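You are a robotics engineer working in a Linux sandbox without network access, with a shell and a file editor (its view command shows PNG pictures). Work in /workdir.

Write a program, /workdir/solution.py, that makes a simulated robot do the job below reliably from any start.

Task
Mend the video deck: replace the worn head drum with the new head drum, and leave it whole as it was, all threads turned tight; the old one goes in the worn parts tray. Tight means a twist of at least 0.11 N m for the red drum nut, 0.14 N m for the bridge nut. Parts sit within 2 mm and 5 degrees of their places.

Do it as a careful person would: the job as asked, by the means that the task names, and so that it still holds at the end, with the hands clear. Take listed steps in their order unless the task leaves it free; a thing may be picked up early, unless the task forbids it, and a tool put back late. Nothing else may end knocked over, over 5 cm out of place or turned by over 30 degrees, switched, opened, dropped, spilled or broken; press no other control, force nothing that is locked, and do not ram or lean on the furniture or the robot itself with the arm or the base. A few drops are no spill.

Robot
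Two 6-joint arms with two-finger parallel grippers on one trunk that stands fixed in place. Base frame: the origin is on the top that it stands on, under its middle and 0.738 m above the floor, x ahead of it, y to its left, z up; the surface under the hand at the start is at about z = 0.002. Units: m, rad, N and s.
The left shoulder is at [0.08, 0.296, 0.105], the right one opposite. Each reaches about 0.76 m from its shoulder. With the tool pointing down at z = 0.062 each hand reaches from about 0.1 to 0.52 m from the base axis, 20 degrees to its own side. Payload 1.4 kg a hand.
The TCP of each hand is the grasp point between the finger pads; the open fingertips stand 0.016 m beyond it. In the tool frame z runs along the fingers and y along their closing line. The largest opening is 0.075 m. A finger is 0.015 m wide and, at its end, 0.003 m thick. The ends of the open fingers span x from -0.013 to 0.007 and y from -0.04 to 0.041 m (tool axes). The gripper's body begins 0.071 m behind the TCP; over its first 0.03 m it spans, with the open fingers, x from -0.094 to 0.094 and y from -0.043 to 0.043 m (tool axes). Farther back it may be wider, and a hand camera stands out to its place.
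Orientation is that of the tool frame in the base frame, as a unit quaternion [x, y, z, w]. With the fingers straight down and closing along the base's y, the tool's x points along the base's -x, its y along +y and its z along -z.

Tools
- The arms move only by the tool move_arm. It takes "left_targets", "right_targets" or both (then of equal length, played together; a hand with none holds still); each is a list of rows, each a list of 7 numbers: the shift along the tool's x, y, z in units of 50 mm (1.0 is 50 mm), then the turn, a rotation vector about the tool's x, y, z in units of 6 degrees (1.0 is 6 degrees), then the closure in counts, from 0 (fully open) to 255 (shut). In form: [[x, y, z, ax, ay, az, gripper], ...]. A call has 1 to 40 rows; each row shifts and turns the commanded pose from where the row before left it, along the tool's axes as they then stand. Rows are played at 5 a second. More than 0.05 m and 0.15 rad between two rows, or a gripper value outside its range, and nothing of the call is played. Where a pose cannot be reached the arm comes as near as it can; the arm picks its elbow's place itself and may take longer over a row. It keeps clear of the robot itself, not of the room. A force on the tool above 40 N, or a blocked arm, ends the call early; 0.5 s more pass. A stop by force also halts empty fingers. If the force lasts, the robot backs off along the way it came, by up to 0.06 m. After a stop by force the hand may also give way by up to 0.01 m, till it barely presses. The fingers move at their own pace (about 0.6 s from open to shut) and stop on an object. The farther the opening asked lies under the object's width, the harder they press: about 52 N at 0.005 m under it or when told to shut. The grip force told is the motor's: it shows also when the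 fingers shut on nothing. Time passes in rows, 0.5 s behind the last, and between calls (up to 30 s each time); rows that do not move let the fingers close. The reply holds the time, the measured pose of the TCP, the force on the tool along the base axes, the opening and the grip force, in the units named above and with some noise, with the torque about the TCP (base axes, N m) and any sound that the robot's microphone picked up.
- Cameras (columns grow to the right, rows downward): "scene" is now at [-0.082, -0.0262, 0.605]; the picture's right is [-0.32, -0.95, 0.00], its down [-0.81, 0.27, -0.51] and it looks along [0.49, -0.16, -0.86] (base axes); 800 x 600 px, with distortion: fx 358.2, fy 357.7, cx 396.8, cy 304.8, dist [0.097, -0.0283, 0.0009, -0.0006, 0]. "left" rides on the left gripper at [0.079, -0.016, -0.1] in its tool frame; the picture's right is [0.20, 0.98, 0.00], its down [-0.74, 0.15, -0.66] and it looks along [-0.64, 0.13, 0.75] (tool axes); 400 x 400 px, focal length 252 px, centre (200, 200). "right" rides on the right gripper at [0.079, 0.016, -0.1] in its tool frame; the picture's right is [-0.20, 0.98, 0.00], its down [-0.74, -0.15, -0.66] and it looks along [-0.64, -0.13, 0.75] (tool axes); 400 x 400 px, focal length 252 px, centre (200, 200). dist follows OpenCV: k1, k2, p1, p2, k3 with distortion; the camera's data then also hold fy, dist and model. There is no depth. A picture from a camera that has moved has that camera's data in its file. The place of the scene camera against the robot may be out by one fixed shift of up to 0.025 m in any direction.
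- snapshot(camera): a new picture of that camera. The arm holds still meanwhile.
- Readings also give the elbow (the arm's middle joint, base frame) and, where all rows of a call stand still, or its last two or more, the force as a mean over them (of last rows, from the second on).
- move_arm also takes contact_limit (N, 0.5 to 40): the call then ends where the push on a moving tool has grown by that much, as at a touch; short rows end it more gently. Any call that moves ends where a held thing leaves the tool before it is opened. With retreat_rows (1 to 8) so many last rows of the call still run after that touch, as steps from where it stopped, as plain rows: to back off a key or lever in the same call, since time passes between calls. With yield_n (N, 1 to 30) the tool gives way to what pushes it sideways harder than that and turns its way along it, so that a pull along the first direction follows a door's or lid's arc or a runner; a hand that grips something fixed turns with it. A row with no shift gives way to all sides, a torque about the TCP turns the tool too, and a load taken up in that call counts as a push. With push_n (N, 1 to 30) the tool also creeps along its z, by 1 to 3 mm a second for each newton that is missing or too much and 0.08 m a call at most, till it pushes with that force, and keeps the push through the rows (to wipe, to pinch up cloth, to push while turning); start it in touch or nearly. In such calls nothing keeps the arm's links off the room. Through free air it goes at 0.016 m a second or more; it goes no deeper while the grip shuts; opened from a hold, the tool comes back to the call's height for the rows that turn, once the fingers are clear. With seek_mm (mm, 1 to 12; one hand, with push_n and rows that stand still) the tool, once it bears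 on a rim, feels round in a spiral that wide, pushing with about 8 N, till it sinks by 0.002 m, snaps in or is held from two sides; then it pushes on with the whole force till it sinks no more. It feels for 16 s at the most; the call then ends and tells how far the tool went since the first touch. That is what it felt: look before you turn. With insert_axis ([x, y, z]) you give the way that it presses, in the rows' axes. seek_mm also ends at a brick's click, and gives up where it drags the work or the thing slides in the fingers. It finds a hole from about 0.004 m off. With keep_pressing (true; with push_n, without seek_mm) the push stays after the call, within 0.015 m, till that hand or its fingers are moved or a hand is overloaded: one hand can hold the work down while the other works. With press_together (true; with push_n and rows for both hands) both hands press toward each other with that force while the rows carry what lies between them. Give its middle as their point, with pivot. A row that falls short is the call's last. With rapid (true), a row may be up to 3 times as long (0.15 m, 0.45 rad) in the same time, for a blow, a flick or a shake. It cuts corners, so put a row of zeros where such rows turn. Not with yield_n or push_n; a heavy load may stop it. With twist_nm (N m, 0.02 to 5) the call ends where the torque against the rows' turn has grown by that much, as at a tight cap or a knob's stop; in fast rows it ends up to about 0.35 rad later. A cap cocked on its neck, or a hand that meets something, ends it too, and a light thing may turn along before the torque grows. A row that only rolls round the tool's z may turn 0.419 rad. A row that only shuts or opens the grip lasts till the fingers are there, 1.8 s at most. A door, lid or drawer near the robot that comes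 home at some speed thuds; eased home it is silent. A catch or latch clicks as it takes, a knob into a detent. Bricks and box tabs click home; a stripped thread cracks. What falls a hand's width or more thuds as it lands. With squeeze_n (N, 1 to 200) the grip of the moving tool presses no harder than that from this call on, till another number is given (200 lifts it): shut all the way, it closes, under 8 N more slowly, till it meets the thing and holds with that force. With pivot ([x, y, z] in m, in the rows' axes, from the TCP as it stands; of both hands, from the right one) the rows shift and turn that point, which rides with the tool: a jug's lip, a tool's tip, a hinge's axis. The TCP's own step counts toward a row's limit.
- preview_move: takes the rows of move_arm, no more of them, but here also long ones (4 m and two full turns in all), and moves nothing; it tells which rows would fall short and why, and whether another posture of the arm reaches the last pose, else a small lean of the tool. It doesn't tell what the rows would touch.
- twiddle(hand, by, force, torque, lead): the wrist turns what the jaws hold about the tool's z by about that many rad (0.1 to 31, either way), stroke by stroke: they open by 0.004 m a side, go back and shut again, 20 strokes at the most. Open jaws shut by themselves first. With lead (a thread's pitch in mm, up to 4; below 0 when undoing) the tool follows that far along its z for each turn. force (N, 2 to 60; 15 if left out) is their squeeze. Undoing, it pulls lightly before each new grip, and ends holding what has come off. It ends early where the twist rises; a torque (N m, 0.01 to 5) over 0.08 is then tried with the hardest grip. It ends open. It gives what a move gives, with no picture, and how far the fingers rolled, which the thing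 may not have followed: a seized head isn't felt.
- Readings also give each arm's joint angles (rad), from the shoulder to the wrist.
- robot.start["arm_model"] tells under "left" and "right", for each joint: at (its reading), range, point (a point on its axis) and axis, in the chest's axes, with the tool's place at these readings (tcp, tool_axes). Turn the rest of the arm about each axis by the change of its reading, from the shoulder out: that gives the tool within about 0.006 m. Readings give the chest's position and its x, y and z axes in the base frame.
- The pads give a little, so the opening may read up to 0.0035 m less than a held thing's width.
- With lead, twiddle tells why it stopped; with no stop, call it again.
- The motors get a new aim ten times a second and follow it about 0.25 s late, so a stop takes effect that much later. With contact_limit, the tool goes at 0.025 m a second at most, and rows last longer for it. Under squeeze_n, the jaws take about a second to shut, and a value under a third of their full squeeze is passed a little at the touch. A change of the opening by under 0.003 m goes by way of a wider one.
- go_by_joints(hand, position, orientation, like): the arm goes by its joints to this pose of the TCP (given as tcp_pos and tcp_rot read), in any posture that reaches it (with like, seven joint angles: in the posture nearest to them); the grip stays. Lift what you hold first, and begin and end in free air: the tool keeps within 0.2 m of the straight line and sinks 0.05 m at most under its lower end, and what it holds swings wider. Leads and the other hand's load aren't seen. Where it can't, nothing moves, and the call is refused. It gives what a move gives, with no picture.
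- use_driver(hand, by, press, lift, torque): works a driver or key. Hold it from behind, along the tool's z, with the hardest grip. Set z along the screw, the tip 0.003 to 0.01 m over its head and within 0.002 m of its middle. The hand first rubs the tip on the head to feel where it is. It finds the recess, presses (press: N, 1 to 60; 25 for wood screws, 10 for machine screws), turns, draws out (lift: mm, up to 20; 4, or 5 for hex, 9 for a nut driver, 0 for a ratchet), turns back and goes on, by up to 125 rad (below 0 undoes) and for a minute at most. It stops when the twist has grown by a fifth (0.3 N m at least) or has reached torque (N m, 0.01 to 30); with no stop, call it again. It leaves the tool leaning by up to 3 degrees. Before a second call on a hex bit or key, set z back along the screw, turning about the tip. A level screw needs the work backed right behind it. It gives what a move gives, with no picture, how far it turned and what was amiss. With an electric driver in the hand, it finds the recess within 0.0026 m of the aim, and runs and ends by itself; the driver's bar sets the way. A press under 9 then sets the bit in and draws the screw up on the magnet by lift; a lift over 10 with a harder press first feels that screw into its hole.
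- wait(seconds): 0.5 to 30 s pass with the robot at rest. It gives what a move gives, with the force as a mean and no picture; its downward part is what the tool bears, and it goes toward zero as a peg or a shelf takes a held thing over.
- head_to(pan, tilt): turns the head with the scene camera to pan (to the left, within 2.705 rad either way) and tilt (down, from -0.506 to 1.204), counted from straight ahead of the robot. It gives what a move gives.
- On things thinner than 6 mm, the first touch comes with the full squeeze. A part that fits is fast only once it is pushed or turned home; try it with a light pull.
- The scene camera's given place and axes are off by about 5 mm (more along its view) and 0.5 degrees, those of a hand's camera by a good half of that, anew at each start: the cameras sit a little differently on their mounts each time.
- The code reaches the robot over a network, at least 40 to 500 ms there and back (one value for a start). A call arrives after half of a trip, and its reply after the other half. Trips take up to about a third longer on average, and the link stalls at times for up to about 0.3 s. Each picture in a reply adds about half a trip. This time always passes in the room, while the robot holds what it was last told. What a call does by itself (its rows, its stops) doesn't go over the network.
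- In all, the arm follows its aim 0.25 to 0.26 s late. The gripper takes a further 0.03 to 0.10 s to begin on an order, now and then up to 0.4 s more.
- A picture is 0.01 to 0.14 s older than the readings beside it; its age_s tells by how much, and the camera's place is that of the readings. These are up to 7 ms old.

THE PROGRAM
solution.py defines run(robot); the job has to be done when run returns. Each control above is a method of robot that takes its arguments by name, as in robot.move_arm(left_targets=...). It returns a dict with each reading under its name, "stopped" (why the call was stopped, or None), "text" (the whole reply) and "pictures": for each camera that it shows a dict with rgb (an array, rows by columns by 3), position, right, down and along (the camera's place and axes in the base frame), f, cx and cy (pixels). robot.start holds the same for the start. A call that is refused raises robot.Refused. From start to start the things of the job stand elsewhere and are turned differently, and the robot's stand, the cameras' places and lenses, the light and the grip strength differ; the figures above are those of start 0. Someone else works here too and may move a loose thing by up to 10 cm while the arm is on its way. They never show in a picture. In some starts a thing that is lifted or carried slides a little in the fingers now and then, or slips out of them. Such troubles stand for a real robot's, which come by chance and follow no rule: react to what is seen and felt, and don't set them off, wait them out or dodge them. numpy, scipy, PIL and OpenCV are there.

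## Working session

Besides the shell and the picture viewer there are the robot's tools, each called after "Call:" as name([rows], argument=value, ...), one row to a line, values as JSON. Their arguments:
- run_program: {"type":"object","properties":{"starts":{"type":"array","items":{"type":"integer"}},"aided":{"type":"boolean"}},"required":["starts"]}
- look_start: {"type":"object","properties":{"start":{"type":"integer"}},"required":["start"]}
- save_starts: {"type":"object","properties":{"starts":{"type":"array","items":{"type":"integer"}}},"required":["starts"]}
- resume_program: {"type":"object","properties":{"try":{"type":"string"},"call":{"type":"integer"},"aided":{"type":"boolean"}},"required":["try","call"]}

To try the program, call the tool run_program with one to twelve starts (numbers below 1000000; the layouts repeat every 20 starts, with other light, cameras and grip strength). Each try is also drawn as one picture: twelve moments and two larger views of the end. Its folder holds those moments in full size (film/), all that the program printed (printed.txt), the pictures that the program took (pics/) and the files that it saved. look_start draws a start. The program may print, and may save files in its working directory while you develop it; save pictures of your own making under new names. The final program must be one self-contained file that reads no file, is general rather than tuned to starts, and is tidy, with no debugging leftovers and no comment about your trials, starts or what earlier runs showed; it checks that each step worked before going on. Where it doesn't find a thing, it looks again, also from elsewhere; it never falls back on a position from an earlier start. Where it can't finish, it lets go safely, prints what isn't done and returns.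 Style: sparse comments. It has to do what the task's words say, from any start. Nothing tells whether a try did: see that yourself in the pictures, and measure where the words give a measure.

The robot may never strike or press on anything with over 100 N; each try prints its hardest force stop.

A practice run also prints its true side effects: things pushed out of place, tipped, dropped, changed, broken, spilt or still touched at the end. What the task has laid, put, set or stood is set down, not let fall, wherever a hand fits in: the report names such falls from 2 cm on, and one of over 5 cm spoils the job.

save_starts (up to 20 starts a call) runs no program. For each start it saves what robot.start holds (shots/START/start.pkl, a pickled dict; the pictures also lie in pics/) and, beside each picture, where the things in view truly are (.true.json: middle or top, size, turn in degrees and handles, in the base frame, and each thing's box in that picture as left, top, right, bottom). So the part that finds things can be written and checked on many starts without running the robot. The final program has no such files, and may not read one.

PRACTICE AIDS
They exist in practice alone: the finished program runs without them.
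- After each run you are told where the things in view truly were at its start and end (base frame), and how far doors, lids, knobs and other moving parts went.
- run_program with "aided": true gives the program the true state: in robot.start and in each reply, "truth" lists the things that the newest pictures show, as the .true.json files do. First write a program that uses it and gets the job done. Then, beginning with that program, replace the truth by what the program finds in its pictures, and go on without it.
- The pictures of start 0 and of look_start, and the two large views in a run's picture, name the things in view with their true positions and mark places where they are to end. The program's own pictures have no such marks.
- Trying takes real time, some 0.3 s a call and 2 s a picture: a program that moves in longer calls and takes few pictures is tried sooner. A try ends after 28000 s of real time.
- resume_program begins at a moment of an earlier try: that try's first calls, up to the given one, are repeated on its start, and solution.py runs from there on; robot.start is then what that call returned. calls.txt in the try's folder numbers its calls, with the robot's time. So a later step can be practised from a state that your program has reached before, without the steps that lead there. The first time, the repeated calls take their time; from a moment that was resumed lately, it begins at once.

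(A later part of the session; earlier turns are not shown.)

```bash
cd /workdir; ls; cat mk.sh; wc -l src/*; cat src/a_vision.py
```

```text
arm0.py
arm1.py
ba0.py
ba1.py
ba2.py
ba3.py
ba4.py
ba5.py
c.sh
c0.pkl
dv.py
e1.py
e10.py
e11.py
e12.py
e13.py
e14.py
e15.py
e16.py
e17.py
e2.py
e3.py
e4.py
e5.py
e6.py
e7.py
e8.py
e9.py
ed.py
f0.py
f1.py
f2.py
fl.sh
fp.json
g0.py
g1.py
g2.py
g3.py
gs.py
h0.py
h1.py
h2.py
h3.py
h4.py
h5.py
h6.py
h7.py
h8.py
h9.py
i1.py
i2.py
i3.py
i4.py
i5.py
i6.py
i7.py
i8.py
i9.py
it1.pkl
k1.pkl
k1.py
k2.py
k3.py
kin.py
lib0.py
m0.py
m1.py
main.py
mk.sh
old_solution.py
p0.json
p1.json
p19.py
p2.json
p20.py
p21.py
p22.py
p23.py
p24.py
p25.py
p3.json
p30.py
p31.py
p32.py
p33.py
p34.py
p35.py
pics
pm.py
pv.py
runs
shots
sm.py
solution.py
src
src_018
src_021
src_023
src_028
start0
summ.py
sv23.pkl
t1.py
t10.py
t11.py
t12.py
t13.py
t14.py
t15.py
t16.py
t17.py
t18.py
t2.py
t3.py
t4.py
t5.py
t6.py
t7.py
t8.py
t9.py
tl.py
v
vis0.py
vw.py
x0.py
#!/bin/bash
# usage: mk.sh final | mk.sh "RESUME=None;LAST=99" [extra.py]
cd /workdir; cat src/a_vision.py src/b_arm.py src/c_job.py > main.py
if [ "$1" = final ]; then cp main.py solution.py; else ( cat main.py src/dev.py; echo "RESUME=None;LAST=99;SKIP=();TRIES=4"; echo "$1"; shift; cat "$@" /dev/null ) > solution.py; fi
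python3 -c "import solution"
  510 src/a_vision.py
  290 src/b_arm.py
  871 src/c_job.py
  100 src/dev.py
 1771 total
"""Swap the head drum of a video deck, using the right arm.

Lengths are in mm and poses are 4x4 matrices in the base frame. Things are found
by fitting edge models to pictures. The deck also serves as the gauge against
which the readings of the soft arm are corrected.
"""
import copy
from collections import namedtuple
from functools import partial
from itertools import product

import cv2
import numpy as np
from scipy.spatial.transform import Rotation

UP = np.array([0.0, 0.0, 1.0])
ARM_AXIS = np.array([60.0, -300.0, 0.0])
PINCH = np.array([-3.0, 0.0, 9.0])  # the point between the pads, in the tool frame
SAFE_HEIGHT = 155
PITCH = 0.8
THREAD_LENGTH = 5.0
SQUEEZE = 35


class Mishap(Exception):
    """A step went wrong in a way that another go may put right."""


# ---------------------------------------------------------------- geometry

def frame(turn=np.eye(3), place=(0, 0, 0)):
    pose = np.eye(4)
    pose[:3, :3], pose[:3, 3] = turn, place
    return pose


def rot(vector):
    return cv2.Rodrigues(np.array(vector, float))[0]


def rz(degrees):
    return rot(UP * np.radians(degrees))


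def rotvec(turn):
    return Rotation.from_matrix(turn).as_rotvec()


def inv(pose):
    return frame(pose[:3, :3].T, -pose[:3, :3].T @ pose[:3, 3])


def apply(pose, points):
    return np.asarray(points) @ pose[:3, :3].T + pose[:3, 3]


def unit(vectors):
    return vectors / np.maximum(np.linalg.norm(vectors, axis=-1, keepdims=True), 1e-9)


def shift(pose, by):
    return frame(pose[:3, :3], pose[:3, 3] + by)


def about(point, vector):
    turn = rot(vector)
    return frame(turn, point - turn @ point)


def twist(x):
    return frame(rot(x[3:]), x[:3])


def untwist(pose):
    return np.r_[pose[:3, 3], rotvec(pose[:3, :3])]


def wrap(degrees):
    return (degrees + 180) % 360 - 180


def heading(pose):
    return np.degrees(np.arctan2(-pose[0, 1], pose[1, 1]))


def tilt(pose):
    return np.degrees(np.arccos(np.clip(pose[2, 2], -1, 1)))


def level(pose, height):
    return frame(rz(heading(pose)), [pose[0, 3], pose[1, 3], height])


def apart(a, b):
    return np.hypot(*(a[:2, 3] - b[:2, 3]))


def azimuth(points):
    offset = np.asarray(points) - ARM_AXIS
    return np.degrees(np.arctan2(offset[..., 1], offset[..., 0]))


def radius(points):
    return np.linalg.norm((np.asarray(points) - ARM_AXIS)[..., :2], axis=-1)


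def polar(degrees, distance, height):
    return ARM_AXIS + rz(degrees) @ [distance, 0, height]


def hand(point, yaw, lean=0):
    """Tool pose with the pinch at a point, the fingers leaning forward from straight down."""
    turn = rz(yaw) @ rot([0, np.radians(180 - lean), 0])
    return frame(turn, np.asarray(point, float) - turn @ PINCH)


def lattice(span, step):
    ticks = np.arange(-(span // step), span // step + 1) * step
    return np.stack(np.meshgrid(ticks, ticks, [0.0], indexing='ij'), -1).reshape(-1, 3)


# ---------------------------------------------------------------- edge models

# A tint weighs the step in red, green and blue from outside an edge to inside it.
DARK, LIGHT, ANY = (-1 / 3,) * 3, (1 / 3,) * 3, (0, 0, 0)
YELLOW, WARM, RED, ORANGE = (0.5, 0.5, -1), (0.7, 0, -0.7), (1, -0.5, -0.5), (0.7, -0.7, 0)
GREEN, NOT_GREEN, RUST, COLD = (-0.5, 1, -0.5), (0.5, -1, 0.5), (0.3, -0.5, -0.6), (-0.7, 0, 0.7)

Edges = namedtuple('Edges', 'points along outward tints')
Fit = namedtuple('Fit', 'pose share cov merit', defaults=(None, 0))


class Solid:
    """A cylinder (size: radius) or box (size: half sides). Without a tint it only hides."""

    def __init__(self, x, y, low, high, size, tint=None, count=12, turn=np.eye(3), rim=False):
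        self.pose = frame(turn, (x, y, 0))
        self.low, self.high, self.size = low, high, np.array(size, float)
        self.tint, self.count, self.rim = tint, count, rim
        self.opaque = high - low > 1.5

    def ring(self):
        if self.size.ndim == 0:
            angles = np.arange(self.count) * 2 * np.pi / self.count
            outward = np.c_[np.cos(angles), np.sin(angles), 0 * angles]
            return outward * self.size, outward
        points, outward = [], []
        for axis, count in enumerate(np.broadcast_to(self.count, 2)):
            for normal in np.eye(3)[1 - axis] * [[-1], [1]]:
                steps = (np.arange(count) + 0.5) / count * 2 - 1
                points += [normal + step * np.eye(3)[axis] for step in steps]
                outward += [normal] * count
        return np.array(points) * [*self.size, 0], np.array(outward)

    def flanks(self, eye):
        if self.size.ndim == 0:
            opening = np.arccos(min(self.size / (np.hypot(*eye[:2]) + 1e-6), 1))
            angles = np.arctan2(eye[1], eye[0]) + np.array([-opening, opening])
            outward = np.c_[np.cos(angles), np.sin(angles), 0 * angles][:2 if opening > 0.6 else 0]
            return outward * self.size, outward
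        outward = np.array([[1, 1, 0], [1, -1, 0], [-1, 1, 0], [-1, -1, 0.0]])
        corners = outward * [*self.size, 0]
        facing = (eye - corners) * outward > 0
        seen = facing[:, 0] != facing[:, 1]
        return corners[seen], outward[seen]

    def edges(self, eye):
        """The outline as seen from eye; from above with rim, the whole upper rim in place of the foot."""
        eye = apply(inv(self.pose), eye)
        points, outward = self.ring()
        near = ((eye - points) * outward).sum(1) > 0
        near &= not (self.rim and eye[2] > self.high)
        found = []
        for height, way in (self.high, 1), (self.low, -1):
            rows = near != (way * (eye[2] - height) > 0)
            found.append((points[rows] + UP * height, outward[rows] @ rz(-90), outward[rows] + UP * way * self.opaque))
        if self.high - self.low > 4:
            points, outward = self.flanks(eye)
            for height in np.linspace(self.low, self.high, 9)[1::2]:
                found.append((points + UP * height, 0 * points + UP, outward))
        points, along, outward = map(np.vstack, zip(*found))
        back = self.pose[:3, :3].T
        return Edges(apply(self.pose, points), along @ back, outward @ back, 0 * points + self.tint)

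    def hides(self, eye, points, pad=0.7):
        eye = apply(inv(self.pose), eye)
        points = apply(inv(self.pose), points)
        rays = points - eye
        rays[np.abs(rays) < 1e-9] = 1e-9
        spans = [np.array([[self.low - eye[2]], [self.high + pad - eye[2]]]) / rays[:, 2]]
        sides = np.array([[-1], [1]])
        if self.size.ndim == 0:
            a, b = (rays[:, :2] ** 2).sum(1), rays[:, :2] @ eye[:2]
            c = eye[:2] @ eye[:2] - (self.size + pad) ** 2
            spans.append((sides * np.sqrt(np.maximum(b * b - a * c, 0)) - b) / a)
        else:
            spans += [(sides * (self.size[k] + pad) - eye[k]) / rays[:, k] for k in (0, 1)]
        enter, leave = np.min(spans, 1).max(0), np.max(spans, 1).min(0)
        ahead = enter < 1 - (3 * pad + 0.5) / np.linalg.norm(rays, axis=1)
        over, under = np.minimum(points[:, 2], eye[2]) - self.high, self.low - np.maximum(points[:, 2], eye[2])
        return (enter < leave) & (leave > 0) & ahead & (np.maximum(over, under) < -0.1)

    def gap(self, points):
        """Distance of points from the solid, taken as reaching down to the table."""
        local = apply(inv(self.pose), points)
        if self.size.ndim == 0:
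            beside = np.linalg.norm(local[..., :2], axis=-1) - self.size
        else:
            beside = (np.abs(local[..., :2]) - self.size).max(-1)
        return np.maximum(beside, local[..., 2] - self.high)

    def hull(self):
        points = self.ring()[0]
        return apply(self.pose, np.vstack([points + UP * self.low, points + UP * self.high]))

    def placed(self, pose, tinted):
        other = copy.copy(self)
        other.pose = level(pose, 0) @ self.pose
        other.low, other.high = self.low + pose[2, 3], self.high + pose[2, 3]
        other.tint = self.tint if tinted else None
        return other


class Strand:
    """A straight edge of something dark."""
    opaque, tint = False, DARK

    def __init__(self, start, end, outward, count):
        points = np.linspace(start, end, 2 * count + 1)[1::2]
        self.line = Edges(points, *(0 * points + row for row in (unit(end - start), outward, DARK)))

    def edges(self, eye):
        return self.line


def pick_rows(edges, rows):
    return Edges(*(column[rows] for column in edges))


def outline(model, eye):
    found = [(piece, piece.edges(eye)) for piece in model if piece.tint is not None]
    edges = Edges(*map(np.vstack, zip(*(edges for _, edges in found))))
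    hidden = np.zeros(len(edges.points), bool)
    for solid in model:
        if solid.opaque:
            own = np.concatenate([[piece is solid] * len(e.points) for piece, e in found])
            hidden |= solid.hides(eye, edges.points) & ~own
    return pick_rows(edges, ~hidden)


def deck_model():
    model = [Solid(0, 0, 25.5, 25.5, (120, 90), WARM, (30, 22)),
             Solid(-74, 71.5, 28, 28, (26, 11.5), WARM, (12, 6)),
             Solid(102, -8, 26.8, 46.3, 7.8, DARK, 20),
             Solid(0, 25, 22, 44, 33), Solid(0, 25, 44, 84, 3),
             Solid(-100, 12, 22, 40, (6, 6)), Solid(95, 68, 22, 44, (14, 12))]
    for side in (-1, 1):
        model += [Solid(50 * side, -56, 26.7, 31.2, 18.9, DARK, 36), Solid(50 * side, -56, 27, 44, 8),
                  Solid(43.1 * side, 2.8, 26.5, 26.5, (25.15, 3.4), DARK, (12, 2), rz(82 * side)),
                  Solid(64 * side, 25, 22, 91, 7.5), Solid(64 * side, 25, 91, 111, 2.5)]
        model += [Solid(104 * side, y, 27.5, 28.5, 2.3, LIGHT, 8) for y in (-74, 74)]
    for x, y in (40, -22), (-40, -22), (-88, -8), (92, -22):
        model += [Solid(x, y, 28.5, 30, 4.6, YELLOW), Solid(x, y, 27, 45, 2.5)]
    return model


def bridge_model():
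    return [Solid(0, 0, 3.4, 12.3, (76.9, 15), GREEN, (30, 7)),
            Solid(0, 0, 12.6, 12.6, (30.2, 4.2), ORANGE, (15, 2)),
            Solid(-64, 0, 12.3, 12.3, 3.2, DARK), Solid(64, 0, 12.3, 12.3, 3.2, DARK)]


def bore(low, high, size, count=16):
    return [Solid(0, 0, height, height, size, DARK, count) for height in (low, high)]


def bridge_nut_model():
    return [Solid(0, 0, 4.2, 14, 10.9, WARM, 32), Solid(0, 0, 0, 4.2, 6.4, ANY, 20), *bore(0, 14, 2.7, 12)]


def drum_nut_model():
    return [Solid(0, 0, 5.1, 14, 12, RED, 32), Solid(0, 0, 0, 5.1, 6.9, ANY, 20), *bore(0, 14, 3.2, 12)]


def rotor_model():
    magnets = [Solid(*(rz(angle) @ [15.7, 0, 0])[:2], 10.2, 10.2, 3.3, WARM, 8) for angle in range(0, 360, 40)]
    return [Solid(0, 0, 0.9, 10, 21, ANY, 48), *bore(0.9, 10, 3.2), *magnets]


def drum_model():
    return [Solid(0, 0, 0, 11.5, 31.1, ANY, 40, rim=True), Solid(0, 0, 12, 21.9, 13.9, ANY, 28, rim=True),
            Solid(0, 0, 12.65, 12.65, 24, GREEN, 48), Solid(0, 0, 12.65, 12.65, 16.9, NOT_GREEN, 32),
            *bore(0, 22.5, 3.2)]


def tray_model():
    return [Solid(0, 0, 0, 30, (65, 65), YELLOW, 20), Solid(0, 0, 30, 30, (60, 60), DARK, 12)]


def tray_walls():
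    return [Solid(*(rz(way) @ [62.5, 0, 0])[:2], 0, 30, (2.5, 65), turn=rz(way)) for way in range(0, 360, 90)]


def leaflet_model():
    """The leaning board, from the middle of its foot, and its printed part."""
    model = [Solid(0, 0, 0, 0, (210, 152), LIGHT, 20), Solid(0, 0, 0, 0, (195, 137))]
    for solid in model:
        solid.pose = frame(rot([1.05, 0, 0])) @ frame(place=(0, 152, 0))
    return model


def finger_corners(opening):
    """Each finger's outline in the tool frame, from its outer root round the tip to its inner root."""
    left = [(5.7, -22.6, -48.4), (5.1, -7.5, -11.3), (5.1, -2.5, 15.7),
            (3.4, -0.4, 16.8), (-7.9, 0.0, 14.8), (-42.9, -2.0, -24.6)]
    right = [(4.5, 23.1, -49.1), (4.3, 7.6, -11.4), (4.1, 2.7, 16.7),
             (4.1, 0.0, 15.3), (-8.2, -0.6, 12.0), (-43.2, 1.4, -24.3)]
    spread = np.array([0, opening / 2, 0])
    return left - spread, right + spread


def finger_model(opening):
    model = []
    for corners, side in zip(finger_corners(opening), (-1, 1)):
        outward = [(0, side, 0)] * 2 + [UP] + [(0, -side, 0)] * 2
        model += map(Strand, corners, corners[1:], outward, (16, 16, 2, 6, 24))
    return model


# ---------------------------------------------------------------- pictures

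class View:
    """A picture without distortion, its camera's pose and the mask of what is not hidden in it."""

    def __init__(self, picture):
        image = picture['rgb']
        self.focal, self.middle = picture['f'], np.array([picture['cx'], picture['cy']]) - 0.5
        if 'dist' in picture:
            lens, plain = (np.array([[self.focal, 0, self.middle[0]], [0, fy, self.middle[1]], [0, 0, 1]])
                           for fy in (picture['fy'], self.focal))
            image = cv2.undistort(image, lens, np.array(picture['dist'], float), None, plain)
        axes = Rotation.from_matrix(np.c_[picture['right'], picture['down'], picture['along']])
        self.pose = frame(axes.as_matrix(), np.array(picture['position']) * 1000)
        self.image = image.astype(np.float32)
        self.free = np.pad(np.ones(np.subtract(image.shape[:2], 6), bool), 3)
        self.slopes = None

    def pixels(self, points):
        local = (points - self.pose[:3, 3]) @ self.pose[:3, :3]
        return self.middle + self.focal * local[..., :2] / np.maximum(local[..., 2:], 1.0)

    def sample(self, layer, pixels):
        index = np.rint(pixels).astype(int)
        return layer[index[..., 1].clip(0, layer.shape[0] - 1), index[..., 0].clip(0, layer.shape[1] - 1)]

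    def shows(self, points):
        return self.sample(self.free, self.pixels(points))

    def cover(self, polygon):
        mask = cv2.fillPoly(np.zeros(self.free.shape, np.uint8), [np.rint(polygon).astype(np.int32)], 1)
        self.free &= cv2.dilate(mask, cv2.getStructuringElement(cv2.MORPH_ELLIPSE, (7, 7))) == 0
        self.slopes = None

    def cover_thing(self, model, pose):
        points = apply(pose, np.vstack([solid.hull() for solid in model]))
        points = points[apply(inv(self.pose), points)[:, 2] > 10]
        if len(points):
            self.cover(cv2.convexHull(self.pixels(points).astype(np.float32)))

    def contrast(self):
        """Relative slope of each colour along the columns and the rows."""
        if self.slopes is None:
            smooth = cv2.GaussianBlur(self.image, (0, 0), 1.5)
            brightness = cv2.GaussianBlur(self.image, (0, 0), 3) + 12
            slopes = [cv2.Sobel(smooth, -1, *order, ksize=1) / brightness for order in ((1, 0), (0, 1))]
            self.slopes = -1.5 * np.concatenate(slopes, 2) * self.free[..., None]
        return self.slopes

    def ignore(self, model, pose):
        """Keep the outlines of known things from drawing matches."""
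        mask = np.ones(self.free.shape, np.float32)
        for solid in model:
            pixels = np.rint(self.pixels(apply(pose, solid.hull())).clip(-5000, 5000)).astype(np.int32)
            cv2.polylines(mask, [cv2.convexHull(pixels)], True, 0, 5)
        self.slopes = self.contrast() * mask[..., None]

    def project(self, model, pose):
        """The model's visible edges with their pixels and outward normals."""
        edges = outline(model, apply(inv(pose), self.pose[:3, 3]))
        pixels = self.pixels(apply(pose, edges.points))
        along, outward = (self.pixels(apply(pose, edges.points + 0.1 * way)) - pixels
                          for way in (edges.along, edges.outward))
        normals = unit(along)[:, ::-1] * [-1, 1]
        return edges, pixels, normals * np.sign((outward * normals).sum(1, keepdims=True))

    def probe(self, pixels, normals, tints, reach):
        """Offset and strength of the likeliest edge along each normal."""
        offsets = np.arange(-reach - 3, reach + 3.1, 0.5)
        lines = pixels[:, None] + offsets[:, None] * normals[:, None]
        aside = normals[:, None, ::-1] * [-0.8, 0.8]
        profile = np.mean([cv2.remap(self.image, (lines + k * aside).astype(np.float32), None, cv2.INTER_LINEAR,
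                                     borderMode=cv2.BORDER_REPLICATE) for k in (-1, 0, 1)], 0)
        profile = cv2.GaussianBlur(profile, (5, 1), 1.0)
        steps, offsets = profile[:, :-4] - profile[:, 4:], offsets[2:-2]
        brightness = cv2.blur(profile, (13, 1))[:, 2:-2] + 12
        relative, untinted = steps / brightness, ~tints.any(1, keepdims=True)
        answer = np.where(untinted, 0.6 * np.linalg.norm(relative, axis=2), (relative * tints[:, None]).sum(2))
        peaks = (answer >= np.roll(answer, 1, 1)) & (answer > np.roll(answer, -1, 1)) & (np.abs(offsets) <= reach)
        rows, last = np.arange(len(pixels)), len(offsets) - 2
        best = np.argmax(peaks * answer * np.exp(-0.85 * (offsets / reach) ** 2), 1).clip(1, last)
        tints = np.where(untinted, 0.6 * unit(relative[rows, best]), tints)
        answer = (steps * (tints / brightness[rows, best])[:, None]).sum(2)
        around = np.array([[-1], [0], [1]])
        for _ in range(2):
            best = (best + np.argmax(answer[rows, best + around], 0) - 1).clip(1, last)
        a, b, c = answer[rows, best + around]
        found = offsets[best] + 0.25 * np.clip((a - c) / np.minimum(a - 2 * b + c, -1e-6), -1, 1)
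        return found, b * (np.abs(found) <= reach)

    def track(self, model, prior, spread, reaches=(6, 4, 2, 2), centre=(0, 0, 0)):
        """Fit a model near a prior pose. spread is the prior's deviation in mm and rad about centre."""
        info, x, pivot = np.diag(1 / np.square(spread)), np.zeros(6), frame(place=centre)

        def pose(x):
            return prior @ pivot @ twist(x) @ inv(pivot)

        for reach in reaches:
            edges, pixels, normals = self.project(model, pose(x))
            seen = self.sample(self.free, pixels)
            if seen.sum() < 12:
                return Fit(prior, 0.0)
            edges, pixels, normals = pick_rows(edges, seen), pixels[seen], normals[seen]
            offsets, strengths = self.probe(pixels, normals, edges.tints, reach)
            goals, trust = (pixels * normals).sum(1) + offsets, np.clip((strengths - 0.04) / 0.15, 0, 1)

            def miss(x):
                return goals - (self.pixels(apply(pose(x), edges.points)) * normals).sum(1)

            for _ in range(4):
                error = miss(x)
                slope = np.array([(error - miss(x + d)) / d.sum() for d in np.diag([0.01] * 3 + [1e-4] * 3)])
                weighted = slope * trust / (1 + (4 * error / reach) ** 2) ** 2 / (reach / 2) ** 2
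                normal = weighted @ slope.T + info
                x = x + np.linalg.solve(normal, weighted @ error - info @ x)
        agreeing = ((np.abs(error) < 1) & (trust > 0.3)).sum()
        count = max(seen.sum(), 0.35 * len(seen))
        return Fit(pose(x), agreeing / count, np.linalg.inv(normal), max(0, agreeing - 0.4 * count))

    def best_fit(self, model, starts, *settings):
        return max((self.track(model, start, *settings) for start in starts), key=lambda fit: fit.share)

    def scores(self, model, pose, slides):
        """How well the model fits when slid by each of slides. Tinted edges count alone, if there are any."""
        edges, _, normals = self.project(model, pose)
        tinted = edges.tints.any(1)
        rows = np.flatnonzero(tinted | ~tinted.any())
        rows = rows[::len(rows) // 150 + 1]
        points = np.float32(apply(inv(self.pose) @ pose, edges.points[rows]).T)
        x, y, z = points[..., None] + np.float32(slides @ self.pose[:3, :3]).T.copy()[:, None]
        scale, middle = np.float32(self.focal) / np.maximum(z, 1), np.float32(self.middle)
        slopes = cv2.remap(self.contrast(), x * scale + middle[0], y * scale + middle[1], cv2.INTER_NEAREST)
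        colours = edges.tints[rows, :, None] if tinted.any() else 0.6 * np.eye(3)[None]
        steps = slopes @ np.float32(normals[rows, :, None, None] * colours[:, None]).reshape(len(rows), 6, -1)
        steps = steps[..., 0] if tinted.any() else np.sqrt(np.square(steps) @ np.ones(3, np.float32)) - 0.03
        return np.clip(steps / 0.12, -0.3, 1).mean(0)

    def match(self, model, around, span, turns=(0,)):
        """Score and pose where the model fits best when slid and turned over the table."""
        slides = lattice(span, 2 * np.linalg.norm(around[:3, 3] - self.pose[:3, 3]) / self.focal)
        best = (0.0, around)
        for turn in turns:
            pose = around @ frame(rz(turn))
            scores = self.scores(model, pose, slides)
            if scores.max() > best[0]:
                best = (scores.max(), shift(pose, slides[scores.argmax()]))
        return best

    def search(self, model, height, turns, places):
        """Matches in tiles round the given places, the best first."""
        found = [self.match(model, frame(place=[*place[:2], height]), 52, turns) for place in places
                 if self.shows(place + lattice(50, 50)).any()]
        return sorted(found, key=by_score)


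def by_score(match):
    return -match[0]


def triangulate(views, view, model, pose):
    """Score and pose where, along one picture's line of sight, all the pictures agree best."""
    ray = view.pose[:3, 3] - pose[:3, 3]
    slides = np.outer(np.arange(4, 120, 2.5) - pose[2, 3], ray / ray[2])
    seen = np.array([other.shows(pose[:3, 3] + slides) for other in views])
    scores = (seen * [other.scores(model, pose, slides) for other in views]).sum(0) / (seen.sum(0) + 1)
    return scores.max(), shift(pose, slides[scores.argmax()])


def fuse(views, model, pose, centre, spin):
    """Fit a model in each picture and join the fits, which need not agree exactly."""
    pivot, leeway = frame(place=centre), np.diag([1.5 ** 2] * 3 + [0.02 ** 2] * 3)
    for side, angle, reaches in (4, 0.2, (5, 3)), (4, 0.2, (3, 2)), (1.5, 0.04, (3, 2)):
        fits = [view.track(model, pose, [side] * 3 + [angle] * 2 + [spin], reaches, centre) for view in views]
        fits = sorted((fit for fit in fits if fit.share > 0.2), key=lambda fit: -fit.share)
        if not fits:
            return Fit(pose, 0.0)
        weights = [fit.share ** 2 * np.linalg.inv(fit.cov + leeway) for fit in fits]
        pulls = [weight @ untwist(inv(pose @ pivot) @ fit.pose @ pivot) for weight, fit in zip(weights, fits)]
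        pose = pose @ pivot @ twist(np.linalg.solve(sum(weights), sum(pulls))) @ inv(pivot)
    return Fit(pose, sum(fit.share for fit in fits[:3]) / 3, None, sum(fit.merit for fit in fits))
```

```bash
cd /workdir; cat src/b_arm.py
```

```text
# ---------------------------------------------------------------- the arm

class Chain:
    """The right arm's joints as the robot describes them."""

    def __init__(self, start):
        model, chest = start['arm_model']['right'], np.array(start['chest position'])
        self.joints = [k for k, (low, high) in enumerate(model['range']) if high > low]
        self.points = (np.array(model['point'])[self.joints] + chest) * 1000
        self.axes = unit(np.array(model['axis'])[self.joints])
        self.angles = np.array(model['at'])[self.joints]
        self.low, self.high = np.array(model['range'])[self.joints].T
        tool_axes = Rotation.from_matrix(np.array(model['tool_axes']).T).as_matrix()
        self.tool = frame(tool_axes, (np.array(model['tcp']) + chest) * 1000)

    def forward(self, angles):
        pose, axes, points = np.eye(4), [], []
        for axis, point, change in zip(self.axes, self.points, angles - self.angles):
            axes.append(pose[:3, :3] @ axis)
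            points.append(apply(pose, point))
            pose = pose @ about(point, axis * change)
        return pose @ self.tool, np.array(axes), np.array(points)

    def solve(self, pose):
        """Least margin to a joint limit (below 0: out of reach), and the joints' axes and points."""
        angles, bearing = self.angles.copy(), azimuth(pose[:3, 3])
        angles[[0, 5]] = np.radians([bearing, wrap(bearing - heading(pose))])
        for _ in range(20):
            tool, axes, points = self.forward(angles)
            error = np.r_[(pose[:3, 3] - tool[:3, 3]) / 300, rotvec(pose[:3, :3] @ tool[:3, :3].T)]
            if np.abs(error).max() < 1e-4:
                return min(*(angles - self.low), *(self.high - angles), angles[2] - 0.56), axes, points
            slope = np.c_[np.cross(axes, tool[:3, 3] - points) / 300, axes]
            step = np.linalg.solve(slope @ slope.T + 1e-4 * np.eye(6), slope @ error)
            angles += step * min(1, 0.5 / np.abs(step).max())
            angles[2] = max(angles[2], 0.2)
        return -1, axes, points


class Gauge:
    """Kalman filter over 6 joint offsets, 2 sags, the hand's mounting and the deck's x, y, z and yaw."""
    SPREAD = np.array([.015, .015, .02, .035, .035, .035, .003, .003, 2, 2, 2, .01, .01, .01, 15, 15, .7, .1])
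    DRIFT = np.r_[np.zeros(14), 0.1, 0.1, 0, 0.0005]
    CENTRE = np.array([0, 0, 50.0])

    def __init__(self, start):
        self.chain = Chain(start)
        self.state, self.cov = np.zeros(18), np.diag(self.SPREAD ** 2)
        self.state[7:10] = 0.004, 2, -0.7

    def bend(self, read, axes, points, state):
        offsets = state[:6].copy()
        places = np.array([points[1:3].mean(0), points[2:4].mean(0), points[4], apply(read, -90 * UP)])
        weights = np.outer([1.2, 0.9, 0.4, 0.8], -0.0098 * UP)
        for joint, usual in (1, 5), (2, 4):
            load = np.cross(places - points[joint], weights)[joint - 1:].sum(0) @ axes[joint]
            offsets[joint] += state[5 + joint] * (load - usual)
        error = np.eye(4)
        for axis, point, offset in zip(axes, points, offsets):
            error = error @ about(point, axis * offset)
        return error @ read @ twist(state[8:14])

    def true(self, read):
        return self.bend(read, *self.chain.solve(read)[1:], self.state)

    def aim(self, pose, rounds=3):
        """What must be commanded for the tool to be truly at pose."""
        read = pose
        for _ in range(rounds):
            read = read @ inv(self.true(read)) @ pose
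        return read

    def reaches(self, pose, margin=0.05):
        return self.chain.solve(self.aim(pose, 1))[0] > margin

    def deck(self, state=None):
        state = self.state if state is None else state
        return frame(rot(UP * state[17]), state[14:17])

    def place_deck(self, pose):
        for k, value in zip((14, 15, 17), (*pose[:2, 3], np.radians(heading(pose)))):
            self.cov[k] = self.cov[:, k] = 0
            self.state[k], self.cov[k, k] = value, self.SPREAD[k] ** 2

    def update(self, read, seen, cov):
        """Take in the deck's pose as seen from the tool; say no if the deck must have moved."""
        axes, points = self.chain.solve(read)[1:]
        centre = frame(place=self.CENTRE)

        def miss(state):
            return untwist(inv(self.bend(read, axes, points, state) @ seen @ centre) @ self.deck(state) @ centre)

        noise = cov + np.diag([0.4 ** 2] * 3 + [0.003 ** 2] * 3)
        prior, state = self.cov + np.diag(self.DRIFT ** 2), self.state
        for _ in range(3):
            error = miss(state)
            slope = np.array([(miss(state + d) - error) / d.sum() for d in np.diag(self.SPREAD * 1e-3)]).T
            scatter = slope @ prior @ slope.T + noise
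            gain = prior @ slope.T @ np.linalg.inv(scatter)
            news = error + slope @ (self.state - state)
            state = self.state - gain @ news
        if news @ np.linalg.solve(scatter, news) > 60:
            return False
        self.state, self.cov = state, prior - gain @ scatter @ gain.T
        return True


def blend(start, end, k):
    turn = rotvec(end[:3, :3] @ start[:3, :3].T)
    return frame(rot(turn * k) @ start[:3, :3], start[:3, 3] * (1 - k) + end[:3, 3] * k)


def between(start, end, step, angle):
    way = untwist(inv(start) @ end)
    count = int(np.ceil(max(1, np.linalg.norm(way[:3]) / step, np.linalg.norm(way[3:]) / angle)))
    return [blend(start, end, k) for k in np.linspace(0, 1, count + 1)[1:]]


def swivel(pose, centre, degrees, rise=0, step=18):
    parts = np.linspace(0, 1, int(abs(degrees) / step) + 2)[1:]
    return [shift(about(centre, UP * np.radians(degrees * k)) @ pose, UP * rise * k) for k in parts]


def closure_for(opening):
    return round(255 * (1 - opening / 75))


class Arm:
    """Moves the right hand to true poses and takes its pictures."""

    def __init__(self, robot):
        self.robot, self.reading = robot, robot.start
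        self.gauge = Gauge(robot.start)
        self.command, self.goal, self.trim = self.read, self.at, np.zeros(4)
        self.closure, self.squeeze, self.adrift = 0, SQUEEZE, False
        self.mount = self.camera = inv(self.read) @ View(robot.start['pictures']['right']).pose

    @property
    def read(self):
        turn = Rotation.from_quat(self.reading['right_tcp_rot']).as_matrix()
        return frame(turn, np.array(self.reading['right_tcp_pos']) * 1000)

    @property
    def at(self):
        return self.gauge.true(self.read)

    @property
    def width(self):
        return self.reading['right_opening'] * 1000

    @property
    def torque(self):
        return self.reading['right_wrist_torque'][2]

    def call(self, name, **arguments):
        try:
            reply = getattr(self.robot, name)(**arguments)
        except self.robot.Refused as refusal:
            raise Mishap(f'the robot refused: {refusal}') from refusal
        if 'right_tcp_pos' in reply:
            self.reading = reply
        return reply

    def play(self, commands, closures=None, **options):
        closures = closures or [self.closure] * len(commands)
        for first in range(0, len(commands), 40):
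            rows, command = [], self.command
            for target, closure in zip(commands[first:first + 40], closures[first:first + 40]):
                step = untwist(inv(command) @ target)
                step = np.r_[step[:3].round(1), step[3:].round(4)]  # as the robot rounds them
                command = command @ twist(step)
                rows.append([*(step[:3] / 50).tolist(), *np.degrees(step[3:] / 6).tolist(), closure])
            reply = self.call('move_arm', right_targets=rows, squeeze_n=self.squeeze, **options)
            self.command, self.closure = command, rows[-1][-1]
            if reply['stopped'] or 'out of reach' in reply['text']:
                self.command, self.goal, self.adrift = self.read, self.at, True
                raise Mishap(f"the arm stopped: {reply['stopped'] or 'out of reach'}")

    def aim(self, pose):
        turn = about(apply(pose, PINCH), UP * np.radians(self.trim[3]))
        return shift(self.gauge.aim(turn @ pose), self.trim[:3])

    def within_reach(self, pose):
        """The pose, leant outward as far as the arm needs to get there."""
        point = apply(pose, PINCH)
        axis = rz(azimuth(point)) @ [0, -1, 0]
        for lean in range(0, 61, 2):
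            leant = about(point, axis * np.radians(lean)) @ pose
            if self.gauge.reaches(leant, 0.04):
                return leant
        raise Mishap('a place is out of reach')

    def go(self, *poses, step=30):
        path = [self.command]
        for pose in map(self.within_reach, poses):
            path += between(path[-1], self.aim(pose), step, 0.12)
        self.goal = poses[-1]
        self.play(path[1:])

    def move(self, by, step=6):
        self.go(shift(self.goal, by), step=step)

    def travel(self, pose):
        """Rise, swing round the arm's axis above everything and come down on pose."""
        ends, shapes = [], []
        for end in self.goal, pose:
            place, bearing = end[:3, 3], azimuth(end[:3, 3])
            ends.append([bearing, min(radius(place), 500), max(place[2], SAFE_HEIGHT), wrap(heading(end) - bearing)])
            shapes.append(frame(rz(-heading(end)) @ end[:3, :3]))
        change = np.abs(np.subtract(*ends)) / [4, 25, 25, 6]
        path = []
        for k in np.linspace(0, 1, int(max(*change, len(between(*shapes, 1, 0.1)))) + 2):
            bearing, distance, height, yaw = np.dot([1 - k, k], ends)
            path.append(frame(rz(bearing + yaw), polar(bearing, distance, height)) @ blend(*shapes, k))
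        self.trim = np.zeros(4)
        self.go(*between(self.goal, path[0], 27, 1), *path[1:], *between(path[-1], pose, 27, 1))

    def correct(self, gain=0.9):
        """Allow for the lag of the soft joints in the moves to come; return it in x, y, z and yaw."""
        at = self.at
        miss = np.r_[apply(self.goal, PINCH) - apply(at, PINCH), wrap(heading(self.goal) - heading(at))]
        self.trim = np.clip(self.trim + gain * miss, -10, 10)
        return miss

    def settle(self):
        for _ in range(5):
            trim = self.trim
            if np.abs(self.correct() * [1, 1, 0.7, 1]).max() < 1:
                self.trim = trim
                break
            self.go(self.goal, step=4)

    def lift(self, height):
        self.trim[2] = 0
        self.move(height * UP, step=10)

    def sink(self, depth):
        """Go down in short steps; say whether something held the hand up within depth."""
        heights = [self.at[2, 3]]
        while heights[0] - heights[-1] < depth:
            self.move(-3.5 * UP)
            heights.append(self.at[2, 3])
            if len(heights) > 3 and heights[-3] - heights[-1] < 1.5:
                return True
        return False

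    def ease(self):
        """Stop pressing."""
        self.go(shift(self.goal, UP * (self.at[2, 3] - self.goal[2, 3] - 1)), step=4)

    def jaws(self, opening):
        self.play([self.command], [closure_for(opening)])

    def regain(self):
        """After a stop the commanded pose is unknown, so give the robot a known one."""
        pose = self.read
        self.call('go_by_joints', hand='right', position=(pose[:3, 3] / 1000).tolist(),
                  orientation=Rotation.from_matrix(pose[:3, :3]).as_quat().tolist(),
                  like=list(self.reading['right_joint angles']))
        self.command, self.goal, self.adrift = pose, self.gauge.true(pose), False

    def picture(self):
        view = View(self.call('snapshot', camera='right')['pictures']['right'])
        view.read = view.pose @ inv(self.mount)
        view.tool = self.gauge.true(view.read)
        view.pose = view.tool @ self.camera
        return view

    def look(self):
        view = self.picture()
        for corners in finger_corners(self.width):
            inner, outer = view.pixels(apply(view.tool, corners[[-1, 0]]))
            pixels = view.pixels(apply(view.tool, corners))
            view.cover(np.vstack([pixels, 3 * inner - 2 * pixels[-2], 3 * outer - 2 * pixels[1]]))
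        view.free[305:] = False
        return view

    def place_camera(self):
        """Find the camera's true seat on the hand from the fingers in its picture."""
        view, model = self.picture(), finger_model(self.width)
        settings = [3] * 3 + [0.007] * 3, (12, 8, 5, 3, 2, 2), self.mount[:3, 3]
        starts = [view.pose @ frame(place=offset) @ inv(self.mount)
                  for offset in product((-5, 0, 5), (-5, 0, 5), range(-20, 21, 5))]
        seat = (inv(view.best_fit(model, starts, *settings).pose) @ view.pose)[:3, 3]
        fit = view.track(model, view.pose @ inv(frame(self.mount[:3, :3], seat)), *settings)
        if fit.share > 0.75:
            self.camera = inv(fit.pose) @ view.pose
        return fit.share > 0.75
```

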